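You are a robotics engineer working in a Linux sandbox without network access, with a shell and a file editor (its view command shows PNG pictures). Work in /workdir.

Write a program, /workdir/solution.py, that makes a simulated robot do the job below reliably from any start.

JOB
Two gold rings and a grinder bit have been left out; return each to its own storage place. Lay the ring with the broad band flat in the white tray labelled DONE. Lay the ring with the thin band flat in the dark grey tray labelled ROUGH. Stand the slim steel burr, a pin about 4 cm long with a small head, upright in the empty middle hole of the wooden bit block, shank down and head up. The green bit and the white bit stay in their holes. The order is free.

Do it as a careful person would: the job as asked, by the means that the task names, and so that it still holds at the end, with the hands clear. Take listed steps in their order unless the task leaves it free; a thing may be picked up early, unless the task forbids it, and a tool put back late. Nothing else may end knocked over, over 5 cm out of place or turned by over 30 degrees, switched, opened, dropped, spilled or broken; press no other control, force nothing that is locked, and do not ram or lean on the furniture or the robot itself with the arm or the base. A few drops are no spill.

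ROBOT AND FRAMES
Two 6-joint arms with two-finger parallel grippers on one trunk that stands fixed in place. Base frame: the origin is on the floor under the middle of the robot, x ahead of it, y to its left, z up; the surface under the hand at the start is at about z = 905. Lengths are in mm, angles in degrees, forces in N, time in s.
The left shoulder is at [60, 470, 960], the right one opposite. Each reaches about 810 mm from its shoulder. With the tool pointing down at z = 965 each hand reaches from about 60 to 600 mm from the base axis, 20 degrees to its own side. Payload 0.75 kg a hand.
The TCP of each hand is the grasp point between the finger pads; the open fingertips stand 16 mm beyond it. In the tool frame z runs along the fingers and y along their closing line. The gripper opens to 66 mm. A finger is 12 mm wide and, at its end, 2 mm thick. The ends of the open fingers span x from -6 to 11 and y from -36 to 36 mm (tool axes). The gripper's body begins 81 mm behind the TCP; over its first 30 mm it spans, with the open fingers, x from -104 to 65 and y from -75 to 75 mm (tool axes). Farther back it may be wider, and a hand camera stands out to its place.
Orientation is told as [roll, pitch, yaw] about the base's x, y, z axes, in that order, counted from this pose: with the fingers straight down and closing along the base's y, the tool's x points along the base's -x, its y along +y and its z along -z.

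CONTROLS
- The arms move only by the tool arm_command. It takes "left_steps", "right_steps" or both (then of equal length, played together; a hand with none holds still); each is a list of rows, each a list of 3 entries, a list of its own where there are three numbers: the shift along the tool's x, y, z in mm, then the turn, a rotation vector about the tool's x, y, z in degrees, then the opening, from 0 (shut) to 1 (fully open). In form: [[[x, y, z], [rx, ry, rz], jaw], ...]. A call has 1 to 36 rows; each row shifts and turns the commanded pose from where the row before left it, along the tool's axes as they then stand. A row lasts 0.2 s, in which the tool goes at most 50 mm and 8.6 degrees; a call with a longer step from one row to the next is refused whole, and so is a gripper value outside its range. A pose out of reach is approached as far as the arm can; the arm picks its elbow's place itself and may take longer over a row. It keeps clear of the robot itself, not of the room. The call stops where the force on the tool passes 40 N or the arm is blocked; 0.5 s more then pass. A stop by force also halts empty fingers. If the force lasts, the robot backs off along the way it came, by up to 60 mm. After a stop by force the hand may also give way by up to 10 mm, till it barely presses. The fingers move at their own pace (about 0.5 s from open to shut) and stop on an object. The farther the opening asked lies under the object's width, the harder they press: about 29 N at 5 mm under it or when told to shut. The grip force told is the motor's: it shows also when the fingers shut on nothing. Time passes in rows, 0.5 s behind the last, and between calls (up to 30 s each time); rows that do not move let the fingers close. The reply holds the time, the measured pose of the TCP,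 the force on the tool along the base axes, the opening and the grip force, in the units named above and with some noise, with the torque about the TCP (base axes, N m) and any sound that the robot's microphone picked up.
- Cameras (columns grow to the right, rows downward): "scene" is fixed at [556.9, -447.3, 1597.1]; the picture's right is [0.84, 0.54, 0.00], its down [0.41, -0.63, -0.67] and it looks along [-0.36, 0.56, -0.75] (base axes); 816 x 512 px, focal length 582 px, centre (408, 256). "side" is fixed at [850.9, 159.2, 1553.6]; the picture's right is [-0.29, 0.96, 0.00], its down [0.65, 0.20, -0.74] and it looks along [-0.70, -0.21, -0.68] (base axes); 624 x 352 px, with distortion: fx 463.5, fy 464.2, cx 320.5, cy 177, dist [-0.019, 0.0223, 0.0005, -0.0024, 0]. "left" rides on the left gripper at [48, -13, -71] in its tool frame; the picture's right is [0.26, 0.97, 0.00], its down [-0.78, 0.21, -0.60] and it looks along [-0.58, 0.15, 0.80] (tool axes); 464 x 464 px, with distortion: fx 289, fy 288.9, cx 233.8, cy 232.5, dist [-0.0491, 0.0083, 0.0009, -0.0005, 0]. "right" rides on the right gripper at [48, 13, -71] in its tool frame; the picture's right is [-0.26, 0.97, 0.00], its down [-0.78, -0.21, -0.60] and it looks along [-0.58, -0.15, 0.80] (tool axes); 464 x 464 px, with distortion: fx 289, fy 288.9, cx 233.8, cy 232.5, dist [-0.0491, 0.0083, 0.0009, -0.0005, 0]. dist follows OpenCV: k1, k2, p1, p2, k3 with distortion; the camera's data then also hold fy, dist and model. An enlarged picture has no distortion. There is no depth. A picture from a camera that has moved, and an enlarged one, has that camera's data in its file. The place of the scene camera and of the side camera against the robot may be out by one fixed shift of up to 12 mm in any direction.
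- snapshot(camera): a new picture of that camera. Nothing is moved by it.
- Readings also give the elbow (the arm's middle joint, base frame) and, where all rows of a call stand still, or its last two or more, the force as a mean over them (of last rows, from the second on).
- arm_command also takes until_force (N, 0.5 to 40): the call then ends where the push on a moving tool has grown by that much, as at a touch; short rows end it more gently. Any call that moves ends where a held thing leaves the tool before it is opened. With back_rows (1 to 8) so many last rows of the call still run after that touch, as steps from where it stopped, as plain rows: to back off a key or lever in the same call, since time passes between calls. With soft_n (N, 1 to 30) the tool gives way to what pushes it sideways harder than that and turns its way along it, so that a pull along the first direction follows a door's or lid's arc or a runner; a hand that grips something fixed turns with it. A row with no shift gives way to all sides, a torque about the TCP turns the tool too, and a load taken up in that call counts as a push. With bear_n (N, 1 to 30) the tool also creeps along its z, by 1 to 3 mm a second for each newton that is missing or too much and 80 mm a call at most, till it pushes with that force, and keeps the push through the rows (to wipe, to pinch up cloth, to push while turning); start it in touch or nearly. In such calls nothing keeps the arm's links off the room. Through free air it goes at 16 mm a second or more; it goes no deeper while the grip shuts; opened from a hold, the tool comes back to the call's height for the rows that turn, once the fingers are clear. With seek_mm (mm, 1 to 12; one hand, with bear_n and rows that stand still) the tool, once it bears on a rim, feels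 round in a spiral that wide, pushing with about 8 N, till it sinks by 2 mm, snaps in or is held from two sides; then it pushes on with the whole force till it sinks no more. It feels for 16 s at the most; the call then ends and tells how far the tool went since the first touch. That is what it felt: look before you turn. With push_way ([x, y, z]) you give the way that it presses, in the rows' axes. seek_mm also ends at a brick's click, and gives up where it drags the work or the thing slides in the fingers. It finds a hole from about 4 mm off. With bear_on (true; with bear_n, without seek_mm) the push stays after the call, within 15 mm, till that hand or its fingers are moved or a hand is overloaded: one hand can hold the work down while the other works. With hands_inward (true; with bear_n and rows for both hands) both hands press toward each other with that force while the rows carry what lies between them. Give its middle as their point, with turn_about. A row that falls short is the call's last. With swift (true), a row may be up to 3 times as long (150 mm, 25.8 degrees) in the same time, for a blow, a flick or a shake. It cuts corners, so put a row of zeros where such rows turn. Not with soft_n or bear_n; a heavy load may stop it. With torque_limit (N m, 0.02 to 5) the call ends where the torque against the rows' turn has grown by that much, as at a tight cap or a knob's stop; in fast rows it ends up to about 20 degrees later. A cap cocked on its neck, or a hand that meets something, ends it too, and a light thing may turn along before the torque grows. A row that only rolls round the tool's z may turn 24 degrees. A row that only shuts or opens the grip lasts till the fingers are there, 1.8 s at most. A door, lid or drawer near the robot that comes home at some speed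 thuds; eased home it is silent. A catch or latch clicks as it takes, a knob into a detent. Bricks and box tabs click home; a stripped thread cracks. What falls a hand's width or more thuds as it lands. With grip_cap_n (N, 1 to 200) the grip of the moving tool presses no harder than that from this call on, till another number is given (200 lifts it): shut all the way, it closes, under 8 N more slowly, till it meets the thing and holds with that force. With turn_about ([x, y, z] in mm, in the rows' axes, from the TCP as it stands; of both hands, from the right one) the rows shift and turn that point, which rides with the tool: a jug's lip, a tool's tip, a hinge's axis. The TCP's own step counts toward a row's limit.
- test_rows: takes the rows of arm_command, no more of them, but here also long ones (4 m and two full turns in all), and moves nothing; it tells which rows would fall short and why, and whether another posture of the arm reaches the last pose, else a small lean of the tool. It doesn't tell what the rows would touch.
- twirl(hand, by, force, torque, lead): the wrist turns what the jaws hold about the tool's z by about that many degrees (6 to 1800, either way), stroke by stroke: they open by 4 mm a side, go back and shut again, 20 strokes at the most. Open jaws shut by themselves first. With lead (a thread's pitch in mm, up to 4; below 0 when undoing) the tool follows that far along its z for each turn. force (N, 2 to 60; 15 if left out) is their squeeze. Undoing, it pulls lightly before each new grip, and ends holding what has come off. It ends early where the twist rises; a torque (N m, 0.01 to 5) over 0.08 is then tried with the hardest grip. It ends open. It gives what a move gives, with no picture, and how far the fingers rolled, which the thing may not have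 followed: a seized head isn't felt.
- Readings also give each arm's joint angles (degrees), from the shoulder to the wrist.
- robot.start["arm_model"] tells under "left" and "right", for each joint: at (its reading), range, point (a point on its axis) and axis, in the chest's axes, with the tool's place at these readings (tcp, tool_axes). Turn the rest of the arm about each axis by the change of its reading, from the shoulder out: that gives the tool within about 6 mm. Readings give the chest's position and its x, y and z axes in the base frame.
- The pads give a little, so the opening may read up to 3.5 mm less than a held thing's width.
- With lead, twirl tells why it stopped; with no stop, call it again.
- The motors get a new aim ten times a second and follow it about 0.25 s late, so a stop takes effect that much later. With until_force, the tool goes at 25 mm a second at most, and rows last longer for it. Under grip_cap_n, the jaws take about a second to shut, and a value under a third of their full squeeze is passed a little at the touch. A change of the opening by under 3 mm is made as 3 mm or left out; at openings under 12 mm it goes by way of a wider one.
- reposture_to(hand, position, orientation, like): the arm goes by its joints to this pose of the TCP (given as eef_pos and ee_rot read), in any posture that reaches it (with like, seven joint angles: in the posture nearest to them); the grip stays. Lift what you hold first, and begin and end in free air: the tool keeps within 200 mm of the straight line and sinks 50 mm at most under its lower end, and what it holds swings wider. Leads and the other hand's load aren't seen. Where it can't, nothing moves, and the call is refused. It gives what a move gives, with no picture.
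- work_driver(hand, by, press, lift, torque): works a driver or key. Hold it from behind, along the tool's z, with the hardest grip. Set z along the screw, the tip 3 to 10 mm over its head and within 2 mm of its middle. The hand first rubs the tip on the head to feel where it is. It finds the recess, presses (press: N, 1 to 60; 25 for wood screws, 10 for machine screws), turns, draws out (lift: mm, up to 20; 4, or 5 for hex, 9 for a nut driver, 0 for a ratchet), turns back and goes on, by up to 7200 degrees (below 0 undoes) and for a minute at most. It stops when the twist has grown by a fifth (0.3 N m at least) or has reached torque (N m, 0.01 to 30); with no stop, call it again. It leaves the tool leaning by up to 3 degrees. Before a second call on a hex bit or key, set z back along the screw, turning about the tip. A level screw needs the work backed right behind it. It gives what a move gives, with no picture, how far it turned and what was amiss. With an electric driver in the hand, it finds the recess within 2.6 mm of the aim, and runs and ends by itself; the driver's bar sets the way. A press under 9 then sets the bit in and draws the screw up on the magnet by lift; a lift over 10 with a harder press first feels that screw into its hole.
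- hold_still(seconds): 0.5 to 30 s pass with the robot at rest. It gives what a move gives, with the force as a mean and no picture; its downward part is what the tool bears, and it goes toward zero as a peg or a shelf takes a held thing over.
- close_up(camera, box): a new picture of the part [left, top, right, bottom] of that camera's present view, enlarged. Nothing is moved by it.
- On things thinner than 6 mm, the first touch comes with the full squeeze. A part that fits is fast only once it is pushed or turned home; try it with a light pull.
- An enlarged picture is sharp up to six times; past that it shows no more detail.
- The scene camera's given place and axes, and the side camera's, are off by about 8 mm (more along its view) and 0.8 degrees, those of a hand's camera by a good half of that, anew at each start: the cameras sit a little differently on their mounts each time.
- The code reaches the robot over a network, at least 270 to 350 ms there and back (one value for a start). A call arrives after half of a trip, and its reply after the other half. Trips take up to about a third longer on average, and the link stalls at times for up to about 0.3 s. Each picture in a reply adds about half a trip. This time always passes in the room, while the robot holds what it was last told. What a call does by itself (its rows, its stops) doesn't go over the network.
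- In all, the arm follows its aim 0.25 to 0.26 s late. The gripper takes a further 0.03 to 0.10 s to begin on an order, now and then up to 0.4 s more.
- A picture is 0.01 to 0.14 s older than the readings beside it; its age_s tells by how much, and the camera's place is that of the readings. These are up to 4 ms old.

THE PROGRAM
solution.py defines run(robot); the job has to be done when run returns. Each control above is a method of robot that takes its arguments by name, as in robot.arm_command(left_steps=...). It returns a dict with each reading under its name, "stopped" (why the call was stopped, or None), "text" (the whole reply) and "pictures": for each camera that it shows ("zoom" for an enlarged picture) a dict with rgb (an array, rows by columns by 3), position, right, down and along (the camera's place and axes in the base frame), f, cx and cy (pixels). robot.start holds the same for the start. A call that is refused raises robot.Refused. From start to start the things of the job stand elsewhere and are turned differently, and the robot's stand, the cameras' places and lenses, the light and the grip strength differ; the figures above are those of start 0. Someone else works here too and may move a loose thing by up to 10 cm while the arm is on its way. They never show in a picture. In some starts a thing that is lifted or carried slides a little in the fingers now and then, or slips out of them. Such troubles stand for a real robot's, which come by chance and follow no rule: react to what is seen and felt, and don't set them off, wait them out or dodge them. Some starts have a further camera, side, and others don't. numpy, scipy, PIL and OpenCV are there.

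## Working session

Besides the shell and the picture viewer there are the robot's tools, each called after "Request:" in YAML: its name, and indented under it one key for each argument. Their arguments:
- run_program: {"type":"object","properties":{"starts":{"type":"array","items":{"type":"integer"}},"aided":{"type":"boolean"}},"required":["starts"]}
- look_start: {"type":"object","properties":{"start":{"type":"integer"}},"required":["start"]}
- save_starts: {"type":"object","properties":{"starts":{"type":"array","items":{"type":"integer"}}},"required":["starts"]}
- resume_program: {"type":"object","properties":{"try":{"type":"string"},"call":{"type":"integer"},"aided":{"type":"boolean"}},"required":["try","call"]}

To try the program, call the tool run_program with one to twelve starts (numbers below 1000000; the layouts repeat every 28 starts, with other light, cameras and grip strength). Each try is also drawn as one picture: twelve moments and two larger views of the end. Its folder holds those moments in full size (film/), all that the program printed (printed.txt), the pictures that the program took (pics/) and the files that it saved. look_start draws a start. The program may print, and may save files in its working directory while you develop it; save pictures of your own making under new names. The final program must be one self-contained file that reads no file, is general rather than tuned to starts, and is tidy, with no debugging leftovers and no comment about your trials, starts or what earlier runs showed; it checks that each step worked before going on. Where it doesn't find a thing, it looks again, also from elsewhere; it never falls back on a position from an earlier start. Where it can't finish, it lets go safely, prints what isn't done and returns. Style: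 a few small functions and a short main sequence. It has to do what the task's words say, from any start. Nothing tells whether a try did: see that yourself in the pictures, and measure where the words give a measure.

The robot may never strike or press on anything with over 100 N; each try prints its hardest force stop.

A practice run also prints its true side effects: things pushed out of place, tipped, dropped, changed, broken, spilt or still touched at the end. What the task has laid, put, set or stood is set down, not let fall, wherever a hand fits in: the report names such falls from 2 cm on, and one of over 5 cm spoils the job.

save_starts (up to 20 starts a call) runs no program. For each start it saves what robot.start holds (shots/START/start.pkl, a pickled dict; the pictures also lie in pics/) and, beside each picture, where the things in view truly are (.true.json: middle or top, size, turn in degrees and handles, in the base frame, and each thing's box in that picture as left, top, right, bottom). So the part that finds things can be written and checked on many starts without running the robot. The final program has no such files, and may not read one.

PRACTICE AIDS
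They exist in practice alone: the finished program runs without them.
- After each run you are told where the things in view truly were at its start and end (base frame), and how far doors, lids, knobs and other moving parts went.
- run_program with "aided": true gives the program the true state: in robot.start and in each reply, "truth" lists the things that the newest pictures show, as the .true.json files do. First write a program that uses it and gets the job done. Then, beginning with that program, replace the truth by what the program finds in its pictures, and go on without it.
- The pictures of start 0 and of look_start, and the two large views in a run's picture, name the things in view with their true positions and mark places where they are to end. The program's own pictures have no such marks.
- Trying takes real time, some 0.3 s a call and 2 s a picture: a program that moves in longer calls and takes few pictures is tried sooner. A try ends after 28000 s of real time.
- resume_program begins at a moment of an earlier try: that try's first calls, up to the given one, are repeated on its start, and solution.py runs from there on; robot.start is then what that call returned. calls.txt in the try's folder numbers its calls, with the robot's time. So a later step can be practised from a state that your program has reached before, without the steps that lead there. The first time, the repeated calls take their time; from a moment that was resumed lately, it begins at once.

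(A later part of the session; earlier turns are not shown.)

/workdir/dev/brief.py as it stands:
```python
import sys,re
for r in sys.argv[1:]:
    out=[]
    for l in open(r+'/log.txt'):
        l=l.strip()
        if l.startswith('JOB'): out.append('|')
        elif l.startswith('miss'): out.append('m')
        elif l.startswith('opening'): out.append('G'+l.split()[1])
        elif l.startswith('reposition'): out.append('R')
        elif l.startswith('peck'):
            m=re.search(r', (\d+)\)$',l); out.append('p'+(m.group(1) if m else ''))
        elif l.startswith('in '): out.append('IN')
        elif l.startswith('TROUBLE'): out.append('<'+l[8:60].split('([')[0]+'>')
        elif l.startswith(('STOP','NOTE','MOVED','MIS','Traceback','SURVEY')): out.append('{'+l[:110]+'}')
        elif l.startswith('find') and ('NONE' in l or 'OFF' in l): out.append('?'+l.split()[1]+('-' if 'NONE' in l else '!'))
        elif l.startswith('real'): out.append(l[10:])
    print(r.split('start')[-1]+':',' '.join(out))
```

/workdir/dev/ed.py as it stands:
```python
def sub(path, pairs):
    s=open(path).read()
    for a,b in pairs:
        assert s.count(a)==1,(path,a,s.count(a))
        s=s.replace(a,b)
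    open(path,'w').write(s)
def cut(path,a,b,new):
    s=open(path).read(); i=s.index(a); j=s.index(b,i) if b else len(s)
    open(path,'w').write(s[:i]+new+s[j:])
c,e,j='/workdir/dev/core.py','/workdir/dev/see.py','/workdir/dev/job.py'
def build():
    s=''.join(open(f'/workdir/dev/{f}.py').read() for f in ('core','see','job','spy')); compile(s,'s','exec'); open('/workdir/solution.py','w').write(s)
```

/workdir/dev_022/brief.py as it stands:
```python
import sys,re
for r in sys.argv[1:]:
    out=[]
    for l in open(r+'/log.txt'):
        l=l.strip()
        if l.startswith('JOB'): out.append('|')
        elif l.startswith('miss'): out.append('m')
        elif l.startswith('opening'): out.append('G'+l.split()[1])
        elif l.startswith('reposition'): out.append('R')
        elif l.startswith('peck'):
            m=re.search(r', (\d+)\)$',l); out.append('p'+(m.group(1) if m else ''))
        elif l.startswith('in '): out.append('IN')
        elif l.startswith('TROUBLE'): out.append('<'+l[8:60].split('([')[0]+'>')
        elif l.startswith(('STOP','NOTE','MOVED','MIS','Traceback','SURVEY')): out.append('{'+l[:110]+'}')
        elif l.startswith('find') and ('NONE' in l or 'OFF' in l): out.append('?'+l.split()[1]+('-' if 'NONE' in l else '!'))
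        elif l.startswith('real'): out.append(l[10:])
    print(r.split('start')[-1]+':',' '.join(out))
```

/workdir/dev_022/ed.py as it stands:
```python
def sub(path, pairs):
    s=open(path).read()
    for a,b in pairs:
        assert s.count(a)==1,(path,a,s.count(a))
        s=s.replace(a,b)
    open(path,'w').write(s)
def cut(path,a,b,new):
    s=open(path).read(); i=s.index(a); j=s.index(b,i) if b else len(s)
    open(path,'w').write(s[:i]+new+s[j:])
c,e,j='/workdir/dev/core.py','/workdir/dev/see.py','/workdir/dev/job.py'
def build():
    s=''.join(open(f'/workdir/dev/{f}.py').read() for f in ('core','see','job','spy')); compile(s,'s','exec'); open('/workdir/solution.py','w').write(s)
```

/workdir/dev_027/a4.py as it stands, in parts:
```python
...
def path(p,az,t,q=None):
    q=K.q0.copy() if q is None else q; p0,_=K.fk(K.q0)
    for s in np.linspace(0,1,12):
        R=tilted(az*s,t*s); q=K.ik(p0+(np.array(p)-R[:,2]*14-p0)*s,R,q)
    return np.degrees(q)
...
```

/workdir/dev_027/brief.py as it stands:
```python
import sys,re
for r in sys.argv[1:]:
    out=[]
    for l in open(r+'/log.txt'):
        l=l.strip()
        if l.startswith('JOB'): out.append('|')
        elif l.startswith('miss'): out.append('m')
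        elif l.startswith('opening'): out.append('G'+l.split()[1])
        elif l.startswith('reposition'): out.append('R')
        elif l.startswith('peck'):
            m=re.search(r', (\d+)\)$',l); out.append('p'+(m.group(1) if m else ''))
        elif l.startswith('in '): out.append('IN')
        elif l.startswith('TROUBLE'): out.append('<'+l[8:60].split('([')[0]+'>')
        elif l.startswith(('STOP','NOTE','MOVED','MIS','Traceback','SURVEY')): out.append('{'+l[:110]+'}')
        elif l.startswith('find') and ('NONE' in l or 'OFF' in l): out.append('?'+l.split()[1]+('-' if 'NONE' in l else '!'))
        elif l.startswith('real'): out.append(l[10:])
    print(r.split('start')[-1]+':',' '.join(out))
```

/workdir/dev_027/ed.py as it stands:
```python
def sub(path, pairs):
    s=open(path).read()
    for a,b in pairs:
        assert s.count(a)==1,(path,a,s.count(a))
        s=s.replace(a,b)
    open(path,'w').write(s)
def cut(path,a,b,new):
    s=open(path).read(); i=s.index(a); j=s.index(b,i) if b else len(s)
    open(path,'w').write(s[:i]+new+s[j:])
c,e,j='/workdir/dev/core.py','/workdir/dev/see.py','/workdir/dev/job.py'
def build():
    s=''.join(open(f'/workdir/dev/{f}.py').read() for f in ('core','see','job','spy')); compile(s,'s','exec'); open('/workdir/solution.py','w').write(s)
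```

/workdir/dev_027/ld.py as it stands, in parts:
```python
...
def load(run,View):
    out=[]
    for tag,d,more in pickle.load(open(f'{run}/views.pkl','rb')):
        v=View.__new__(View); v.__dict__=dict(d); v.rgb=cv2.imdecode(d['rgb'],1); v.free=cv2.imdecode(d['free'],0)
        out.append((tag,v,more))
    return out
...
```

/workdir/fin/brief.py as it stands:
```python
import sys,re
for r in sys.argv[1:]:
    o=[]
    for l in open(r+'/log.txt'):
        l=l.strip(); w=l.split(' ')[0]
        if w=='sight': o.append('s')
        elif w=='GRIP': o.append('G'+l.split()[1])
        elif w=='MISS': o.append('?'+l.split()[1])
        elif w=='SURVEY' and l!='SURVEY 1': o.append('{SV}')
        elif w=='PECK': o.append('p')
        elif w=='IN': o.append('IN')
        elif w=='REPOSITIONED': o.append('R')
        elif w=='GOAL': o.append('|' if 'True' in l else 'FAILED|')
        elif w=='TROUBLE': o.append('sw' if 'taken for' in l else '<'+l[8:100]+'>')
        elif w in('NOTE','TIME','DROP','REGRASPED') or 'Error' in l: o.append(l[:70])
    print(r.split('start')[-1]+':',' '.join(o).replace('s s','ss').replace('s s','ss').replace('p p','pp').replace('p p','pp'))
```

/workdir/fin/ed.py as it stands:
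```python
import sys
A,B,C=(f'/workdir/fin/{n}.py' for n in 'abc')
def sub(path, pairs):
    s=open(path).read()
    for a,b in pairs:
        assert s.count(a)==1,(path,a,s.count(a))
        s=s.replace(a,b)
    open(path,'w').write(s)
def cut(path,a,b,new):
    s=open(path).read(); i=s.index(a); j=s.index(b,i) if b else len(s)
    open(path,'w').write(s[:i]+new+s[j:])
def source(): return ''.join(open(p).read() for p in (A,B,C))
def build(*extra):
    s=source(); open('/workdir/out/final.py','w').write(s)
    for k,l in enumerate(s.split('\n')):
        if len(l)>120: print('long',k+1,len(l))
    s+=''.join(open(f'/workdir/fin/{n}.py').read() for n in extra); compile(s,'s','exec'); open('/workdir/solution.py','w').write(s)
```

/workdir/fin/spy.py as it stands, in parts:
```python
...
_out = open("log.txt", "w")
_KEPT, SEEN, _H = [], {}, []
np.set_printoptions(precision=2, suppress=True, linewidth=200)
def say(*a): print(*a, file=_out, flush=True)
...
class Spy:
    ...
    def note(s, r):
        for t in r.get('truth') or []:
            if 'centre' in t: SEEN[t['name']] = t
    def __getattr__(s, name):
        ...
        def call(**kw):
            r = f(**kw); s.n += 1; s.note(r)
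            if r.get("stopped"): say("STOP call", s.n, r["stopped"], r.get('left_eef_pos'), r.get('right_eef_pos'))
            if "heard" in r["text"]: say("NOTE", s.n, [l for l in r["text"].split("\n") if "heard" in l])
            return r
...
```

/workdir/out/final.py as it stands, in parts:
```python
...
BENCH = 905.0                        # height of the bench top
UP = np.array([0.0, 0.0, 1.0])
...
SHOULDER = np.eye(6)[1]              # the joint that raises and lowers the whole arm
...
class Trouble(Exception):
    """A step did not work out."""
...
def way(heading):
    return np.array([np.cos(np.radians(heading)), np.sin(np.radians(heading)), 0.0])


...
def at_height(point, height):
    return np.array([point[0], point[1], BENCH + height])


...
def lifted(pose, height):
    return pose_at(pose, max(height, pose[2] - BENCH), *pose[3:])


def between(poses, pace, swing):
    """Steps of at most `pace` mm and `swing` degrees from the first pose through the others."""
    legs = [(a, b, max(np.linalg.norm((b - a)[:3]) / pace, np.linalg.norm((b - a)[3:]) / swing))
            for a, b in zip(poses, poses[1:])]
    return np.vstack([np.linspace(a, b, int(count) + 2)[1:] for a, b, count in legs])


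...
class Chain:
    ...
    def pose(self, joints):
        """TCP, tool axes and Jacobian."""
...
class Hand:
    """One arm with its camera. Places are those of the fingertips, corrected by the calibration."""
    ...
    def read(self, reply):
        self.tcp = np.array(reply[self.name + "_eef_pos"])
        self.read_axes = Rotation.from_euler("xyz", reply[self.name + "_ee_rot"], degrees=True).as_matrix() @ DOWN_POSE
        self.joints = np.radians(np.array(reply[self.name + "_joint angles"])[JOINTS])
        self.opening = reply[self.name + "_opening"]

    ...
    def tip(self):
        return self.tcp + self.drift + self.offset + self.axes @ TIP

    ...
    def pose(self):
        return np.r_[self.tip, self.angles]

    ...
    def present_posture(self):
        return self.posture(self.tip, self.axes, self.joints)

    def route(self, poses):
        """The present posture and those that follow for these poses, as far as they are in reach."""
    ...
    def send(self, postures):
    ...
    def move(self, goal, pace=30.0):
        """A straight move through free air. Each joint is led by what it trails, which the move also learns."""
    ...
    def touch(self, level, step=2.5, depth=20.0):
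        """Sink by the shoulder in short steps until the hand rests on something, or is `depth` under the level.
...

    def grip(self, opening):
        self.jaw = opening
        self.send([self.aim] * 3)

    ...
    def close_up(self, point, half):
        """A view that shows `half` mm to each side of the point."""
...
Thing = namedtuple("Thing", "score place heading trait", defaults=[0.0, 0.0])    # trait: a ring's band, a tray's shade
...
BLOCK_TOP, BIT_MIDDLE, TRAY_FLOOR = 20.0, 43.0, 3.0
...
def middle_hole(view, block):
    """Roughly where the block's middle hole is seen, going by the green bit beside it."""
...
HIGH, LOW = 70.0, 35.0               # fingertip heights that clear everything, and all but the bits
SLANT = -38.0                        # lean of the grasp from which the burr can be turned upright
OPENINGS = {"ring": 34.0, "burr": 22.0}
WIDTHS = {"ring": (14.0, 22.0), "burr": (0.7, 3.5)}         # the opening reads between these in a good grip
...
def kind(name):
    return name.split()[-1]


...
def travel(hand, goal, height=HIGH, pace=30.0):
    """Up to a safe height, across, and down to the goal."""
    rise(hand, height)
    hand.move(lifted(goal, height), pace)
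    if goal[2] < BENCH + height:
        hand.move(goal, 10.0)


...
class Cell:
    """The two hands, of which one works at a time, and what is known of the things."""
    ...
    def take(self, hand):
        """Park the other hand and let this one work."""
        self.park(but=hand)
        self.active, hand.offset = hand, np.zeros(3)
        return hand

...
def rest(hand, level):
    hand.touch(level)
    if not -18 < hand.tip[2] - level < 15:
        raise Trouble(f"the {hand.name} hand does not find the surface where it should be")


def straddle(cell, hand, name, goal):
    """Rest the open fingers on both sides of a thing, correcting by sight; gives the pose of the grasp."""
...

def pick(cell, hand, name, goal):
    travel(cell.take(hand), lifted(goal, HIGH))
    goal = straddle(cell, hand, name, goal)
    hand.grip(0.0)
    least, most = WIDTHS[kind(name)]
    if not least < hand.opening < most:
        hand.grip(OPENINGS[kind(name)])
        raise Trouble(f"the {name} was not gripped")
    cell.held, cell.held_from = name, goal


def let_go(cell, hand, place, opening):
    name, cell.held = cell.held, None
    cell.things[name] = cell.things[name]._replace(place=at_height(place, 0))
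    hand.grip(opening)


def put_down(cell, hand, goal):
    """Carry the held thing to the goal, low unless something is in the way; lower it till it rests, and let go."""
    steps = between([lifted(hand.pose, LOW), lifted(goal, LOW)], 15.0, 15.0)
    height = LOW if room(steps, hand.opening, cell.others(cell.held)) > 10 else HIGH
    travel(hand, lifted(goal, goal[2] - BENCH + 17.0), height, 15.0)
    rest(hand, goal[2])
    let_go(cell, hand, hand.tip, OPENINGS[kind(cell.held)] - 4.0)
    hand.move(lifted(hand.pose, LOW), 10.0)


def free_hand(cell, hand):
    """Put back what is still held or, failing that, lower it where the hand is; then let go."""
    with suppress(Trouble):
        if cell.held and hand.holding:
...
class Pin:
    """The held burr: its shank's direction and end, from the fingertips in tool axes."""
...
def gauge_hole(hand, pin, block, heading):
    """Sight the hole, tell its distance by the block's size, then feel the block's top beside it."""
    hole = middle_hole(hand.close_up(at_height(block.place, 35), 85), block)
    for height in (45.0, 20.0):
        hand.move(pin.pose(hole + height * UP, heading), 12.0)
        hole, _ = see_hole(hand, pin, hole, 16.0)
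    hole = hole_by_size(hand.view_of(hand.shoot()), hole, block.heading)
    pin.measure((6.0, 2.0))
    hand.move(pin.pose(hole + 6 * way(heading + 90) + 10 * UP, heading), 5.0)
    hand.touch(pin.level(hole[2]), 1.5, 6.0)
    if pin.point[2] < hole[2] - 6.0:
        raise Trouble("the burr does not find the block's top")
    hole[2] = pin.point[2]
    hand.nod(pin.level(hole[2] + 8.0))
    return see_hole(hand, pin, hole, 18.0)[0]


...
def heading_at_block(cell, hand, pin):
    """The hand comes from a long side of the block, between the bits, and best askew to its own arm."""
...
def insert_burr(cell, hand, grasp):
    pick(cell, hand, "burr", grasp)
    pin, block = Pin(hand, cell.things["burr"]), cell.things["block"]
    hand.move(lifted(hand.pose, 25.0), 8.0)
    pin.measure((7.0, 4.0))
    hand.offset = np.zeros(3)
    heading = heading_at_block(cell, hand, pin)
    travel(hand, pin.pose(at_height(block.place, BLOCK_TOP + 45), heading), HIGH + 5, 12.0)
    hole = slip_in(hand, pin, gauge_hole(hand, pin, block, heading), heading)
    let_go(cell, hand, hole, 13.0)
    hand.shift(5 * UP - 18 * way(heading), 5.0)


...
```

```bash
cd /workdir/fin && python3 - <<'E'
from ed import *
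cut(C,'def pick(cell, hand, name, goal):','def put_down(cell, hand, goal):','''def let_go(cell, hand, place, opening):
    name, cell.held = cell.held, None
    cell.things[name] = cell.things[name]._replace(place=at_height(place, 0))
    hand.grip(opening)


def pick(cell, hand, name, goal):
    """Grip a thing. It counts as held as soon as the fingers begin to close, in case the arm is stopped then."""
    travel(cell.take(hand), lifted(goal, HIGH))
    cell.held_from = straddle(cell, hand, name, goal)
    cell.held = name
    hand.grip(0.0)
    least, most = WIDTHS[kind(name)]
    if not least < hand.opening < most:
        let_go(cell, hand, hand.tip, OPENINGS[kind(name)])
        raise Trouble(f"the {name} was not gripped")


''')
sub(C,[('''    hole = middle_hole(hand.close_up(at_height(block.place, 35), 85), block)
    for height in (45.0, 20.0):
        hand.move(pin.pose(hole + height * UP, heading), 12.0)
''','''    vantage = 45 * UP - 25 * way(heading)        # clear of the bits, and far enough back to have the hole in view
    travel(hand, pin.pose(at_height(block.place, BLOCK_TOP) + vantage, heading), HIGH + 5, 12.0)
    hole = middle_hole(hand.close_up(at_height(block.place, 35), 85), block)
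    for away in (vantage, 20 * UP):
        hand.move(pin.pose(hole + away, heading), 12.0)
'''),('''    travel(hand, pin.pose(at_height(block.place, BLOCK_TOP + 45), heading), HIGH + 5, 12.0)
''','')])
build('spy')
E
cd ..; diff out/final_031.py out/final.py; cat fin/drop.py; ls dev | tr '\n' ' '
```

```text
943a944,949
> def let_go(cell, hand, place, opening):
>     name, cell.held = cell.held, None
>     cell.things[name] = cell.things[name]._replace(place=at_height(place, 0))
>     hand.grip(opening)
> 
> 
944a951
>     """Grip a thing. It counts as held as soon as the fingers begin to close, in case the arm is stopped then."""
946c953,954
<     goal = straddle(cell, hand, name, goal)
---
>     cell.held_from = straddle(cell, hand, name, goal)
>     cell.held = name
950c958
<         hand.grip(OPENINGS[kind(name)])
---
>         let_go(cell, hand, hand.tip, OPENINGS[kind(name)])
952,958d959
<     cell.held, cell.held_from = name, goal
< 
< 
< def let_go(cell, hand, place, opening):
<     name, cell.held = cell.held, None
<     cell.things[name] = cell.things[name]._replace(place=at_height(place, 0))
<     hand.grip(opening)
1110a1112,1113
>     vantage = 45 * UP - 25 * way(heading)        # clear of the bits, and far enough back to have the hole in view
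>     travel(hand, pin.pose(at_height(block.place, BLOCK_TOP) + vantage, heading), HIGH + 5, 12.0)
1112,1113c1115,1116
<     for height in (45.0, 20.0):
<         hand.move(pin.pose(hole + height * UP, heading), 12.0)
---
>     for away in (vantage, 20 * UP):
>         hand.move(pin.pose(hole + away, heading), 12.0)
1171d1173
<     travel(hand, pin.pose(at_height(block.place, BLOCK_TOP + 45), heading), HIGH + 5, 12.0)

_see = see_hole
_S = dict(drops=0, left=0, rng=None)
def see_hole(hand, pin, around, within):
    _S['left'] -= 1
    if _S['left'] == 0:
        hand.grip(9.0); hand.grip(9.0); hand.shoot(); _S['drops'] += 1
        say('DROP', _S['drops'], (pin.point - around).round(), tr())
        raise Trouble('staged drop')
    return _see(hand, pin, around, within)
def _run(robot):
    cell = Cell(robot); rng = np.random.default_rng(int(abs(robot.start['left_eef_pos'][0]) * 10))
    for name in (*TRAY_OF.values(), *TRAY_OF, "block", "burr"):
        attempt(cell, Cell.find, name)
    n, tries = -1, 0
    while tries < 4:
        if _S['drops'] != n:
            n, tries = _S['drops'], 0
            _S['left'] = int(rng.integers(1, 5)) if n < 3 else 0
        if attempt(cell, stand_burr): say('GOAL True'); break
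        tries += 1
    say('DROP end', tr(), SEEN['wooden bit block']['centre'])
a10.py a2.py a3.py a4.py a5.py a6.py a7.py a8.py a9.py b1.py b10.py b11.py b12.py b13.py b2.py b3.py b4.py b5.py b6.py b7.py b8.py b9.py base.py brief.py brief2.sh bset.py c1.py cell0.py core.py e1.py e10.py e11.py e12.py e2.py e3.py e4.py e5.py e6.py e7.py e8.py e9.py ed.py exp_drop.py exp_peck.py f1.py f2.py f3.py f4.py f5.py g1.py g2.py g3.py g4.py g5.py g6.py g7.py g8.py g9.py h1.py h2.py h3.py i1.py i10.py i11.py i12.py i13.py i14.py i2.py i3.py i4.py i5.py i6.py i7.py i8.py i9.py j1.py j10.py j11.py j12.py j13.py j14.py j2.py j3.py j4.py j5.py j6.py j7.py j8.py j9.py job.py ld.py mkset.py mont.py old pick.py pk.py pp.py rig.py see.py show.py spot.py spy.py summ.py tagged.py 
```

```bash
cd /workdir; cat > dev/k1.py <<'E'
import pickle,numpy as np,types
G={}; exec(open('/workdir/out/final.py').read(),G); globals().update(G)
rng=np.random.default_rng(0); n=bad=noway=hard=0
for s in range(0,28,3):
    st=pickle.load(open(f'/workdir/shots/{s}/start.pkl','rb'))
    cell=Cell(types.SimpleNamespace(start=st)); hand=cell.hands[1]
    for k in range(25):
        place=np.array([rng.uniform(260,560),rng.uniform(-420,-60),BENCH]); cell.things={'block':Thing(1,place,rng.uniform(0,360))}
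        pin=Pin.__new__(Pin); pin.hand=hand; pin.lean=54.; pin.end=np.array([11.,0,9]); 
        try: h=heading_at_block(cell,hand,pin)
        except Trouble: noway+=1; print('noway',place.round(),round(cell.things['block'].heading)); continue
        n+=1; v=pin.pose(at_height(place,BLOCK_TOP)+45*UP-25*way(h),h)
        steps=between([hand.pose,v],30,5.5); path=hand.route(steps)
        if len(path)<=len(steps): bad+=1; print('unreachable',place.round(),round(h))
        else:
            j=path[-1]; spare=np.degrees(np.minimum(j-hand.chain.limits[:,0],hand.chain.limits[:,1]-j)).min()
            if spare<1 or np.degrees(j[[2,4]]).min()<10: hard+=1; print('hard',place.round(),round(h),spare.round(1),np.degrees(j).round())
print(n,bad,hard,noway)
E
timeout 550 python3 dev/k1.py
cat >> fin/spy.py <<'E'
_send = Hand.send
def _audit(h, postures):
    if getattr(h, '_was', 66) == 0 and h.jaw > 0 and h.opening > 0.7: say('RELEASE', h.opening, 'at', (h.tip[2] - BENCH).round(1))
    h._was = h.jaw
    _send(h, postures)
Hand.send = _audit
E
cat > fin/stop.py <<'E'

_grip, _STAGED = Hand.grip, set()
def _g(h, opening):
    key = (h.opening > 28, round(h.angles[1]) == SLANT)
    _grip(h, opening)
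    if opening == 0 and key not in _STAGED and any(key):
        _STAGED.add(key); h.commanded, h.aim = (h.tcp, h.read_axes), h.joints
        raise Trouble('staged stop')
Hand.grip = _g
E
cd fin; python3 -c "from ed import *; build('spy','stop')"
```

```text
250 0 0 0
```

Request:
run_program:
  starts: [2004,2006,2009,2011]
  aided: false

```text
start 2004: the program ran to its end; ended at 729 s after 439 calls; force stops 1, the hardest at 40 N; side effects: none; picture: runs/035_start2004/film.png
truly, at the start (base frame, mm): broad cast ring middle [232.0, 188.0, 908.0], turned 24.0 degrees; white ring tray top [373.0, 153.0, 908.0], turned -88.0 degrees; rough ring middle [305.0, 71.0, 907.0], turned -60.0 degrees; grey ring tray top [400.0, -12.0, 908.0], turned -178.0 degrees; steel burr bit middle [339.0, -100.0, 908.0], turned 90.0 degrees; bit block middle hole top [412.0, -184.0, 915.0], turned -104.0 degrees; green rubber point middle [418.0, -156.0, 936.0], turned -104.0 degrees; white ring tray middle [373.0, 153.0, 913.0], turned -88.0 degrees; white felt bob middle [405.0, -213.0, 935.0], turned -104.0 degrees; wooden bit block middle [412.0, -184.0, 915.0], turned -104.0 degrees; grey ring tray middle [400.0, -12.0, 913.0], turned -178.0 degrees; blow gun trigger middle [522.0, -213.0, 914.0], turned to -0.0 degrees (shut 0.0, open 14.0); wooden ring stick middle [518.0, 60.0, 916.0], turned 94.0 degrees; blue blow gun middle [546.0, -185.0, 914.0], turned 90.0 degrees; red rouge bar middle [600.0, -10.0, 916.0], turned 100.0 degrees; yellow polishing cloth middle [602.0, 203.0, 906.0], its own corners [[690.0, 118.0, 906.0], [686.0, 286.0, 907.0], [519.0, 284.0, 908.0], [522.0, 117.0, 906.0]], 100% lying open
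truly, at the end (base frame, mm): broad cast ring middle [367.0, 158.0, 912.0], turned 40.0 degrees; white ring tray top [371.0, 151.0, 908.0], turned -88.0 degrees; rough ring middle [400.0, -12.0, 911.0], turned 21.0 degrees; grey ring tray top [397.0, -14.0, 908.0], turned -178.0 degrees; steel burr bit middle [413.0, -182.0, 934.0], turned -18.0 degrees; bit block middle hole top [413.0, -183.0, 915.0], turned -104.0 degrees; white felt bob middle [405.0, -212.0, 935.0], turned -104.0 degrees; wooden bit block middle [413.0, -183.0, 915.0], turned -104.0 degrees; white ring tray middle [371.0, 151.0, 913.0], turned -88.0 degrees; green rubber point middle [418.0, -155.0, 935.0], turned -104.0 degrees; red air cock middle [558.0, -520.0, 967.0], turned to 90.0 degrees (shut 0.0, open 90.0); blow gun trigger middle [522.0, -213.0, 914.0], turned to -0.0 degrees (shut 0.0, open 14.0); blue blow gun middle [546.0, -185.0, 914.0], turned 90.0 degrees; blue blow gun hose middle [618.0, -298.0, 910.0]; yellow polishing cloth middle [602.0, 203.0, 906.0], its own corners [[690.0, 118.0, 906.0], [686.0, 286.0, 907.0], [519.0, 284.0, 908.0], [522.0, 117.0, 906.0]], 100% lying open; grey ring tray middle [397.0, -14.0, 913.0], turned -178.0 degrees
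truly, parts that move: blow gun trigger turns from 0 (shut) to 14 (open) degrees: -0 at the start, -0 to -0 on the way, -0 at the end; red air cock turns from 0 (shut) to 90 (open) degrees: 90 at the start, 90 to 90 on the way, 90 at the end; press ram slides from 0 (shut) to 42 (open) mm: 0 at the start, 0 to 0 on the way, 0 at the end; bench scale tare button slides from 0 (shut) to 2 (open) mm: -0 at the start, -0 to -0 on the way, -0 at the end
Note: what was taken for the white tray is the grey tray.
Note: what was taken for the broad ring is the thin ring.
Note: staged stop.
Note: the left arm stopped in row 2 (left hand): the force on the tool passed its limit at 40 N (the readings are from after the stop); the commanded pose is now the measured one.
Note: staged stop.

start 2006: the program ran to its end; ended at 595 s after 340 calls; force stops 0; side effects: none; picture: runs/035_start2006/film.png
truly, at the start (base frame, mm): broad cast ring middle [283.0, 177.0, 908.0], turned -172.0 degrees; white ring tray top [379.0, 300.0, 908.0], turned 0.0 degrees; rough ring middle [323.0, 0.0, 907.0], turned -171.0 degrees; grey ring tray top [440.0, 50.0, 908.0], turned 90.0 degrees; steel burr bit middle [339.0, -50.0, 908.0], turned 90.0 degrees; bit block middle hole top [412.0, -240.0, 915.0], turned -59.0 degrees; green rubber point middle [396.0, -215.0, 936.0], turned -59.0 degrees; wooden bit block middle [412.0, -240.0, 915.0], turned -59.0 degrees; white felt bob middle [427.0, -266.0, 935.0], turned -59.0 degrees; grey ring tray middle [440.0, 50.0, 913.0], turned 90.0 degrees; white ring tray middle [379.0, 300.0, 913.0], turned 0.0 degrees; blow gun trigger middle [522.0, -163.0, 914.0], turned to -0.0 degrees (shut 0.0, open 14.0); wooden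 ring stick middle [518.0, 110.0, 916.0], turned 94.0 degrees; blue blow gun middle [546.0, -135.0, 914.0], turned 90.0 degrees; red rouge bar middle [600.0, 40.0, 916.0], turned 100.0 degrees; yellow polishing cloth middle [602.0, 253.0, 906.0], its own corners [[690.0, 168.0, 906.0], [686.0, 336.0, 907.0], [519.0, 334.0, 908.0], [522.0, 167.0, 906.0]], 100% lying open
truly, at the end (base frame, mm): broad cast ring middle [373.0, 296.0, 912.0], turned -163.0 degrees; white ring tray top [379.0, 296.0, 908.0], turned 0.0 degrees; rough ring middle [438.0, 46.0, 911.0], turned -158.0 degrees; grey ring tray top [440.0, 50.0, 908.0], turned 90.0 degrees; steel burr bit middle [411.0, -239.0, 934.0], turned 19.0 degrees; bit block middle hole top [413.0, -239.0, 915.0], turned -59.0 degrees; white ring tray middle [379.0, 296.0, 913.0], turned 0.0 degrees; white felt bob middle [428.0, -265.0, 935.0], turned -59.0 degrees; green rubber point middle [397.0, -215.0, 936.0], turned -59.0 degrees; wooden bit block middle [413.0, -239.0, 915.0], turned -59.0 degrees; red air cock middle [558.0, -470.0, 967.0], turned to 90.0 degrees (shut 0.0, open 90.0); blow gun trigger middle [522.0, -163.0, 914.0], turned to -0.0 degrees (shut 0.0, open 14.0); blue blow gun middle [546.0, -135.0, 914.0], turned 90.0 degrees; vice jaw middle [232.0, -770.0, 975.0], slid to -0.0 (shut 0.0, open 80.0); yellow polishing cloth middle [602.0, 253.0, 906.0], its own corners [[690.0, 168.0, 906.0], [686.0, 336.0, 907.0], [519.0, 334.0, 908.0], [522.0, 167.0, 906.0]], 100% lying open; cotton polishing mop middle [560.0, -655.0, 1020.0], turned to 0.0 degrees (shut 0.0, open 360.0)
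truly, parts that move: blow gun trigger turns from 0 (shut) to 14 (open) degrees: -0 at the start, -0 to -0 on the way, -0 at the end; red air cock turns from 0 (shut) to 90 (open) degrees: 90 at the start, 90 to 90 on the way, 90 at the end; vice jaw slides from 0 (shut) to 80 (open) mm: -0 at the start, -0 to -0 on the way, -0 at the end; press ram slides from 0 (shut) to 42 (open) mm: 0 at the start, 0 to 0 on the way, 0 at the end; bench scale tare button slides from 0 (shut) to 2 (open) mm: -0 at the start, -0 to -0 on the way, -0 at the end; cotton polishing mop turns from 0 (shut) to 360 (open) degrees: 0 at the start, 0 to 0 on the way, 0 at the end
Note: what was taken for the broad ring is the thin ring.
Note: staged stop.
Note: staged stop.

start 2009: the program ran to its end; ended at 597 s after 331 calls; force stops 0; side effects: none; picture: runs/035_start2009/film.png
truly, at the start (base frame, mm): broad cast ring middle [357.0, 114.0, 908.0], turned 63.0 degrees; white ring tray top [449.0, 196.0, 908.0], turned 177.0 degrees; rough ring middle [309.0, -63.0, 907.0], turned -166.0 degrees; grey ring tray top [431.0, -37.0, 908.0], turned 137.0 degrees; steel burr bit middle [389.0, -150.0, 908.0], turned 90.0 degrees; bit block middle hole top [513.0, -332.0, 915.0], turned -129.0 degrees; grey ring tray middle [431.0, -37.0, 913.0], turned 137.0 degrees; white ring tray middle [449.0, 196.0, 913.0], turned 177.0 degrees; white felt bob middle [494.0, -355.0, 935.0], turned -129.0 degrees; green rubber point middle [530.0, -309.0, 936.0], turned -129.0 degrees; wooden bit block middle [513.0, -332.0, 915.0], turned -129.0 degrees; wooden ring stick middle [568.0, 10.0, 916.0], turned 94.0 degrees; blow gun trigger middle [572.0, -263.0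, 914.0], turned to -0.0 degrees (shut 0.0, open 14.0); blue blow gun middle [596.0, -235.0, 914.0], turned 90.0 degrees; yellow polishing cloth middle [652.0, 152.0, 906.0], its own corners [[740.0, 68.0, 906.0], [736.0, 235.0, 907.0], [569.0, 233.0, 908.0], [572.0, 67.0, 906.0]], 100% lying open; red rouge bar middle [650.0, -60.0, 916.0], turned 100.0 degrees
truly, at the end (base frame, mm): broad cast ring middle [446.0, 192.0, 912.0], turned 75.0 degrees; white ring tray top [447.0, 193.0, 908.0], turned 177.0 degrees; rough ring middle [426.0, -33.0, 911.0], turned -175.0 degrees; grey ring tray top [427.0, -35.0, 908.0], turned 137.0 degrees; steel burr bit middle [514.0, -331.0, 934.0], turned 83.0 degrees; bit block middle hole top [514.0, -332.0, 915.0], turned -129.0 degrees; white felt bob middle [495.0, -355.0, 935.0], turned -129.0 degrees; wooden bit block middle [514.0, -332.0, 915.0], turned -129.0 degrees; green rubber point middle [531.0, -309.0, 936.0], turned -129.0 degrees; white ring tray middle [447.0, 193.0, 913.0], turned 177.0 degrees; bench scale tare button middle [584.0, 475.0, 924.0], slid to -0.0 (shut 0.0, open 2.0); blow gun trigger middle [572.0, -263.0, 914.0], turned to -0.0 degrees (shut 0.0, open 14.0); blue blow gun middle [596.0, -235.0, 914.0], turned 90.0 degrees; lot card middle [430.0, 710.0, 905.0], turned -94.0 degrees; red air cock middle [608.0, -570.0, 967.0], turned to 90.0 degrees (shut 0.0, open 90.0); grey ring tray middle [427.0, -35.0, 913.0], turned 137.0 degrees
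truly, parts that move: blow gun trigger turns from 0 (shut) to 14 (open) degrees: -0 at the start, -0 to -0 on the way, -0 at the end; red air cock turns from 0 (shut) to 90 (open) degrees: 90 at the start, 90 to 90 on the way, 90 at the end; bench scale tare button slides from 0 (shut) to 2 (open) mm: -0 at the start, -0 to -0 on the way, -0 at the end; press ram slides from 0 (shut) to 42 (open) mm: 0 at the start, 0 to 0 on the way, 0 at the end
Note: what was taken for the white tray is the grey tray.
Note: what was taken for the broad ring is the thin ring.
Note: staged stop.
Note: staged stop.

start 2011: the program ran to its end; ended at 732 s after 414 calls; force stops 1, the hardest at 40 N; side effects: none; picture: runs/035_start2011/film.png
truly, at the start (base frame, mm): broad cast ring middle [316.0, 227.0, 908.0], turned 122.0 degrees; white ring tray top [417.0, 336.0, 908.0], turned 5.0 degrees; rough ring middle [252.0, 54.0, 907.0], turned -12.0 degrees; grey ring tray top [399.0, 75.0, 908.0], turned 91.0 degrees; steel burr bit middle [339.0, -50.0, 908.0], turned 90.0 degrees; bit block middle hole top [430.0, -209.0, 915.0], turned 87.0 degrees; grey ring tray middle [399.0, 75.0, 913.0], turned 91.0 degrees; white felt bob middle [432.0, -179.0, 935.0], turned 87.0 degrees; white ring tray middle [417.0, 336.0, 913.0], turned 5.0 degrees; wooden bit block middle [430.0, -209.0, 915.0], turned 87.0 degrees; green rubber point middle [429.0, -238.0, 936.0], turned 87.0 degrees; wooden ring stick middle [518.0, 110.0, 916.0], turned 94.0 degrees; blow gun trigger middle [522.0, -163.0, 914.0], turned to -0.0 degrees (shut 0.0, open 14.0); blue blow gun middle [546.0, -135.0, 914.0], turned 90.0 degrees; red rouge bar middle [600.0, 40.0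, 916.0], turned 100.0 degrees; yellow polishing cloth middle [602.0, 253.0, 906.0], its own corners [[690.0, 168.0, 906.0], [686.0, 336.0, 907.0], [519.0, 334.0, 908.0], [522.0, 167.0, 906.0]], 100% lying open
truly, at the end (base frame, mm): broad cast ring middle [427.0, 334.0, 912.0], turned 158.0 degrees; white ring tray top [416.0, 332.0, 908.0], turned 5.0 degrees; rough ring middle [397.0, 72.0, 911.0], turned -6.0 degrees; grey ring tray top [397.0, 72.0, 908.0], turned 91.0 degrees; steel burr bit middle [432.0, -208.0, 934.0], turned 28.0 degrees; bit block middle hole top [431.0, -209.0, 915.0], turned 87.0 degrees; white ring tray middle [416.0, 332.0, 913.0], turned 5.0 degrees; green rubber point middle [430.0, -238.0, 936.0], turned 87.0 degrees; wooden bit block middle [431.0, -209.0, 915.0], turned 87.0 degrees; white felt bob middle [432.0, -179.0, 935.0], turned 87.0 degrees; red air cock middle [558.0, -470.0, 967.0], turned to 90.0 degrees (shut 0.0, open 90.0); blow gun trigger middle [522.0, -163.0, 914.0], turned to -0.0 degrees (shut 0.0, open 14.0); grey ring tray middle [397.0, 72.0, 913.0], turned 91.0 degrees; blue blow gun middle [546.0, -135.0, 914.0], turned 90.0 degrees; yellow polishing cloth middle [602.0, 253.0, 906.0], its own corners [[690.0, 168.0, 906.0], [686.0, 336.0, 907.0], [519.0, 334.0, 908.0], [522.0, 167.0, 906.0]], 100% lying open; vice jaw middle [232.0, -770.0, 975.0], slid to -0.0 (shut 0.0, open 80.0)
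truly, parts that move: blow gun trigger turns from 0 (shut) to 14 (open) degrees: -0 at the start, -0 to -0 on the way, -0 at the end; red air cock turns from 0 (shut) to 90 (open) degrees: 90 at the start, 90 to 90 on the way, 90 at the end; vice jaw slides from 0 (shut) to 80 (open) mm: -0 at the start, -0 to -0 on the way, -0 at the end; press ram slides from 0 (shut) to 42 (open) mm: 0 at the start, 0 to 0 on the way, 0 at the end; cotton polishing mop turns from 0 (shut) to 360 (open) degrees: 0 at the start, 0 to 0 on the way, 0 at the end; bench scale tare button slides from 0 (shut) to 2 (open) mm: -0 at the start, -0 to -0 on the way, -0 at the end
Note: what was taken for the white tray is the grey tray.
Note: what was taken for the broad ring is the thin ring.
Note: the left arm stopped in row 2 (left hand): the force on the tool passed its limit at 40 N (the readings are from after the stop); the commanded pose is now the measured one.
Note: staged stop.
Note: staged stop.
```

```bash
cd /workdir; python3 fin/brief.py runs/035*; grep -h "RELEASE" runs/035*/log.txt | tr '\n' ';'; echo; for s in 2004 2011; do echo == $s; grep -B5 -A5 "STOP" runs/035_start$s/log.txt | cut -c1-200; done; grep -h "hole" runs/035_start2006/log.txt | head
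```

```text
2004: sw sw sss G20.2 <staged stop> sss <the left arm stopped in row 2 (left hand): the force on the tool passed its limit at 40 N (t> sss G20.2 | sss G20.2 | ss G1.9 R sss G1.5 <staged stop> sss G1.9 ppp IN | | | | TIME 1133 cpu 113
2006: sw ss G18.7 <staged stop> ss G18.7 | ss G20.2 | ss G1.8 R ss G1.4 <staged stop> ss G1.8 pp IN | | | | TIME 956 cpu 99
2009: sw sw sss G20.0 <staged stop> ss G20.0 | ss G18.6 | ss G1.7 R sss G2.0 <staged stop> ss G3.2 p IN | | | | TIME 911 cpu 102
2011: sw sw ss <the left arm stopped in row 2 (left hand): the force on the tool passed its limit at 40 N (t> ss G18.6 <staged stop> ss G18.5 | ss G18.7 | ssss G1.6 R ssss G2.0 <staged stop> sss G2.0 pp IN | | | | TIME 1118 cpu 109
RELEASE 20.2 at -0.1;RELEASE 20.2 at 0.7;RELEASE 20.2 at 4.3;RELEASE 20.2 at 2.9;RELEASE 1.9 at 0.2;RELEASE 1.5 at 3.1;RELEASE 1.9 at 28.9;RELEASE 18.7 at -0.4;RELEASE 18.7 at 5.2;RELEASE 20.2 at 5.4;RELEASE 1.8 at -0.0;RELEASE 1.8 at 3.7;RELEASE 1.8 at 33.3;RELEASE 20.0 at 0.4;RELEASE 20.0 at 3.4;RELEASE 18.6 at 4.9;RELEASE 1.7 at -0.3;RELEASE 1.7 at 2.8;RELEASE 2.9 at 20.3;RELEASE 18.6 at 0.2;RELEASE 18.6 at -0.0;RELEASE 18.5 at 3.4;RELEASE 18.6 at 3.8;RELEASE 1.8 at 0.3;RELEASE 2.0 at 3.1;RELEASE 2.0 at 23.7;
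== 2004
  sight broad ring 0.77 [240.02 197.08] h0 t6.54 tip [241.38 199.14 974.11] offset 0.0
   touch () [13.2 13.2 10.4  7.5  5.4  3.1 -0.1 -1.7 -1.7 -1.6]
  sight broad ring 0.78 [241.08 196.53] h0 t6.54 tip [238.43 197.72 905.11] offset 1.6
   touch () [ 3.4  3.5  2.4  1.2 -0.3 -0.3 -0.2]
  sight broad ring 0.77 [240.8  196.28] h0 t6.54 tip [239.77 196.99 905.06] offset 1.7
STOP call 108 stopped in row 2 (left hand): the force on the tool passed its limit at 40 N (the readings are from after the stop); the commanded pose is now the measured one [239.6, 193.6, 919.3] [264
TROUBLE the left arm stopped in row 2 (left hand): the force on the tool passed its limit at 40 N (the readings are from after the stop); the commanded pose is now the measured one
   touch () [19.1 18.6 15.7 12.6  9.9  7.2  6.   3.3  1.1  0.6  0.7]
RELEASE 20.2 at 0.7
 LOOK white tray left [376. 162.] ['0.57 [374.29 162.32] h91 t0.00'] 44 
 LOOK broad ring left [240. 198.] ['0.62 [240.18 200.49] h0 t6.05'] 45 
== 2011
 LOOK white tray left [428. 329.] ['0.52 [430.11 330.39] h5 t0.02'] 34 
 LOOK broad ring left [310. 217.] ['0.85 [308.64 217.11] h0 t5.30'] 35 
  sight broad ring 0.92 [311.32 216.15] h0 t5.30 tip [307.58 219.36 974.02] offset 0.0
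   touch () [12.7 11.8  9.3  9.   6.5  3.7  2.8  2.6  2.5  2.4  2.3  2.2]
  sight broad ring 0.87 [311.73 217.75] h0 t5.30 tip [310.92 216.41 905.03] offset -2.2
STOP call 58 stopped in row 2 (left hand): the force on the tool passed its limit at 40 N (the readings are from after the stop); the commanded pose is now the measured one [310.8, 211.2, 923.7] [263.
TROUBLE the left arm stopped in row 2 (left hand): the force on the tool passed its limit at 40 N (the readings are from after the stop); the commanded pose is now the measured one
   touch () [15.9 16.  14.7 13.9 11.2  8.4  6.2  4.2  2.1  0.3  0.3  0.2]
RELEASE 18.6 at 0.2
 LOOK white tray left [430. 330.] ['0.55 [430.37 330.37] h5 t0.03'] 38 
 LOOK broad ring left [311. 218.] ['0.86 [307.93 218.88] h0 t5.63'] 39 
    hole [ 407.59 -225.36  926.05] end [10.84  0.13 11.28]
    hole [ 407.56 -226.54  926.05] end [10.84  0.13 11.28]
    hole [ 403.82 -226.93  928.04] end [10.83 -0.02 11.25]
    hole [ 403.82 -226.96  928.04] end [10.83 -0.02 11.25]
    hole [ 403.24 -227.4   928.04] end [10.8   0.01 11.23]
    hole [ 403.82 -227.28  928.  ] end [10.8  -0.03 11.22]
    hole [ 403.19 -227.2   928.  ] end [10.82  0.01 11.25]
    hole [ 403.34 -226.97  928.  ] end [10.83 -0.02 11.25]
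    hole [ 403.25 -226.98  928.  ] end [10.83  0.   11.26]
    hole [ 403.32 -227.    928.  ] end [10.81 -0.01 11.23]
```

```bash
cd /workdir; cat > solution.py <<'E'
def run(robot):
    def show(t, r): print(t, r["left_eef_pos"], r["left_contact_force"], r["left_opening"], r["stopped"])
    show("start", robot.start)
    j = 34 / 66
    for k in range(6):
        show(f"up {2.5 * (k + 1)}", robot.arm_command(left_steps=[[[0, 0, -2.5], [0, 0, 0], j], [[0, 0, 0], [0, 0, 0], j]]))
    show("grip", robot.arm_command(left_steps=[[[0, 0, 0], [0, 0, 0], 0]] * 3))
E
```

```text
(no output)
```

Request:
resume_program:
  try: "031_start2011"
  call: 55

```text
start 2011: the program ran to its end; ended at 168 s after 7 calls; force stops 0; side effects: held ring is still touched; picture: runs/036_start2011/film.png
truly, at the start (base frame, mm): broad cast ring middle [316.0, 227.0, 908.0], turned 122.0 degrees; white ring tray top [417.0, 336.0, 908.0], turned 5.0 degrees; rough ring middle [252.0, 54.0, 907.0], turned -12.0 degrees; grey ring tray top [399.0, 75.0, 908.0], turned 91.0 degrees; steel burr bit middle [339.0, -50.0, 908.0], turned 90.0 degrees; bit block middle hole top [430.0, -209.0, 915.0], turned 87.0 degrees; grey ring tray middle [399.0, 75.0, 913.0], turned 91.0 degrees; white felt bob middle [432.0, -179.0, 935.0], turned 87.0 degrees; white ring tray middle [417.0, 336.0, 913.0], turned 5.0 degrees; wooden bit block middle [430.0, -209.0, 915.0], turned 87.0 degrees; green rubber point middle [429.0, -238.0, 936.0], turned 87.0 degrees; wooden ring stick middle [518.0, 110.0, 916.0], turned 94.0 degrees; blow gun trigger middle [522.0, -163.0, 914.0], turned to -0.0 degrees (shut 0.0, open 14.0); blue blow gun middle [546.0, -135.0, 914.0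], turned 90.0 degrees; red rouge bar middle [600.0, 40.0, 916.0], turned 100.0 degrees; yellow polishing cloth middle [602.0, 253.0, 906.0], its own corners [[690.0, 168.0, 906.0], [686.0, 336.0, 907.0], [519.0, 334.0, 908.0], [522.0, 167.0, 906.0]], 100% lying open
truly, at the end (base frame, mm): broad cast ring middle [317.0, 227.0, 908.0], turned 122.0 degrees; white ring tray top [417.0, 336.0, 908.0], turned 5.0 degrees; rough ring middle [252.0, 54.0, 907.0], turned -12.0 degrees; grey ring tray top [399.0, 75.0, 908.0], turned 91.0 degrees; steel burr bit middle [339.0, -50.0, 908.0], turned 90.0 degrees; bit block middle hole top [430.0, -209.0, 915.0], turned 87.0 degrees; white ring tray middle [417.0, 336.0, 913.0], turned 5.0 degrees; grey ring tray middle [399.0, 75.0, 913.0], turned 91.0 degrees; wooden ring stick middle [518.0, 110.0, 916.0], turned 94.0 degrees; green rubber point middle [429.0, -238.0, 936.0], turned 87.0 degrees; yellow polishing cloth middle [602.0, 253.0, 906.0], its own corners [[690.0, 168.0, 906.0], [686.0, 336.0, 907.0], [519.0, 334.0, 908.0], [522.0, 167.0, 906.0]], 100% lying open; wooden bit block middle [430.0, -209.0, 915.0], turned 87.0 degrees; white felt bob middle [432.0, -179.0, 935.0], turned 87.0 degrees; red air cock middle [558.0, -470.0, 967.0], turned to 90.0 degrees (shut 0.0, open 90.0); red rouge bar middle [600.0, 40.0, 916.0], turned 100.0 degrees; blow gun trigger middle [522.0, -163.0, 914.0], turned to -0.0 degrees (shut 0.0, open 14.0)
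truly, parts that move: blow gun trigger turns from 0 (shut) to 14 (open) degrees: -0 at the start, -0 to -0 on the way, -0 at the end; red air cock turns from 0 (shut) to 90 (open) degrees: 90 at the start, 90 to 90 on the way, 90 at the end; vice jaw slides from 0 (shut) to 80 (open) mm: -0 at the start, -0 to -0 on the way, -0 at the end; press ram slides from 0 (shut) to 42 (open) mm: 0 at the start, 0 to 0 on the way, 0 at the end; cotton polishing mop turns from 0 (shut) to 360 (open) degrees: 0 at the start, 0 to 0 on the way, 0 at the end
start [313.2, 214.9, 923.3] [-14.1, 11.7, 16.9] 34.1 None
up 2.5 [313.2, 214.9, 923.4] [-10.9, 8.9, 13.1] 34.1 None
up 5.0 [313.2, 214.9, 923.5] [-9.7, 7.3, 9.7] 34.1 None
up 7.5 [313.2, 214.9, 923.5] [-7.8, 6.5, 7.4] 34.1 None
up 10.0 [313.2, 214.8, 923.6] [-7.8, 6.7, 2.2] 34.2 None
up 12.5 [313.0, 215.0, 923.6] [-9.1, 8.2, -0.7] 34.1 None
up 15.0 [311.9, 216.2, 923.6] [-8.9, 6.8, -1.3] 34.1 None
grip [312.3, 216.9, 923.3] [-10.0, 9.3, -0.4] 19.5 None
```

```bash
cd /workdir/fin && python3 - <<'E'
from ed import *
sub(A,[('''    def grip(self, opening):
''','''    def ease(self):
        """Take the push off what the hand rests on."""
        self.aim = self.aim + SHOULDER * (self.present_posture() + self.sag - self.aim)
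        self.send([self.aim])

    def grip(self, opening):
''')])
sub(C,[('''    hand.touch(level)
    if not -18''','''    hand.touch(level)
    hand.ease()
    if not -18''')])
s=open('spy.py').read()
s=s.replace("r = f(**kw); s.n += 1; s.note(r)","r = f(**kw); s.n += 1; s.note(r); _F.update({h: r[h + '_contact_force'] for h in ('left', 'right') if h + '_contact_force' in r})")
s=s.replace("_KEPT, SEEN, _H = [], {}, []","_KEPT, SEEN, _H, _F = [], {}, [], {}")
s+='''_ease = Hand.ease
def _e(h):
    f, t = np.array(_F[h.name]), h.tip
    _ease(h); say('   ease', f, '->', np.array(_F[h.name]), 'moved', (h.tip - t).round(1))
Hand.ease = _e
'''
open('spy.py','w').write(s)
build('spy')
E
cat brief.py
```

```text
import sys,re
for r in sys.argv[1:]:
    o=[]
    for l in open(r+'/log.txt'):
        l=l.strip(); w=l.split(' ')[0]
        if w=='sight': o.append('s')
        elif w=='GRIP': o.append('G'+l.split()[1])
        elif w=='MISS': o.append('?'+l.split()[1])
        elif w=='SURVEY' and l!='SURVEY 1': o.append('{SV}')
        elif w=='PECK': o.append('p')
        elif w=='IN': o.append('IN')
        elif w=='REPOSITIONED': o.append('R')
        elif w=='GOAL': o.append('|' if 'True' in l else 'FAILED|')
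        elif w=='TROUBLE': o.append('sw' if 'taken for' in l else '<'+l[8:100]+'>')
        elif w in('NOTE','TIME','DROP','REGRASPED') or 'Error' in l: o.append(l[:70])
    print(r.split('start')[-1]+':',' '.join(o).replace('s s','ss').replace('s s','ss').replace('p p','pp').replace('p p','pp'))
```

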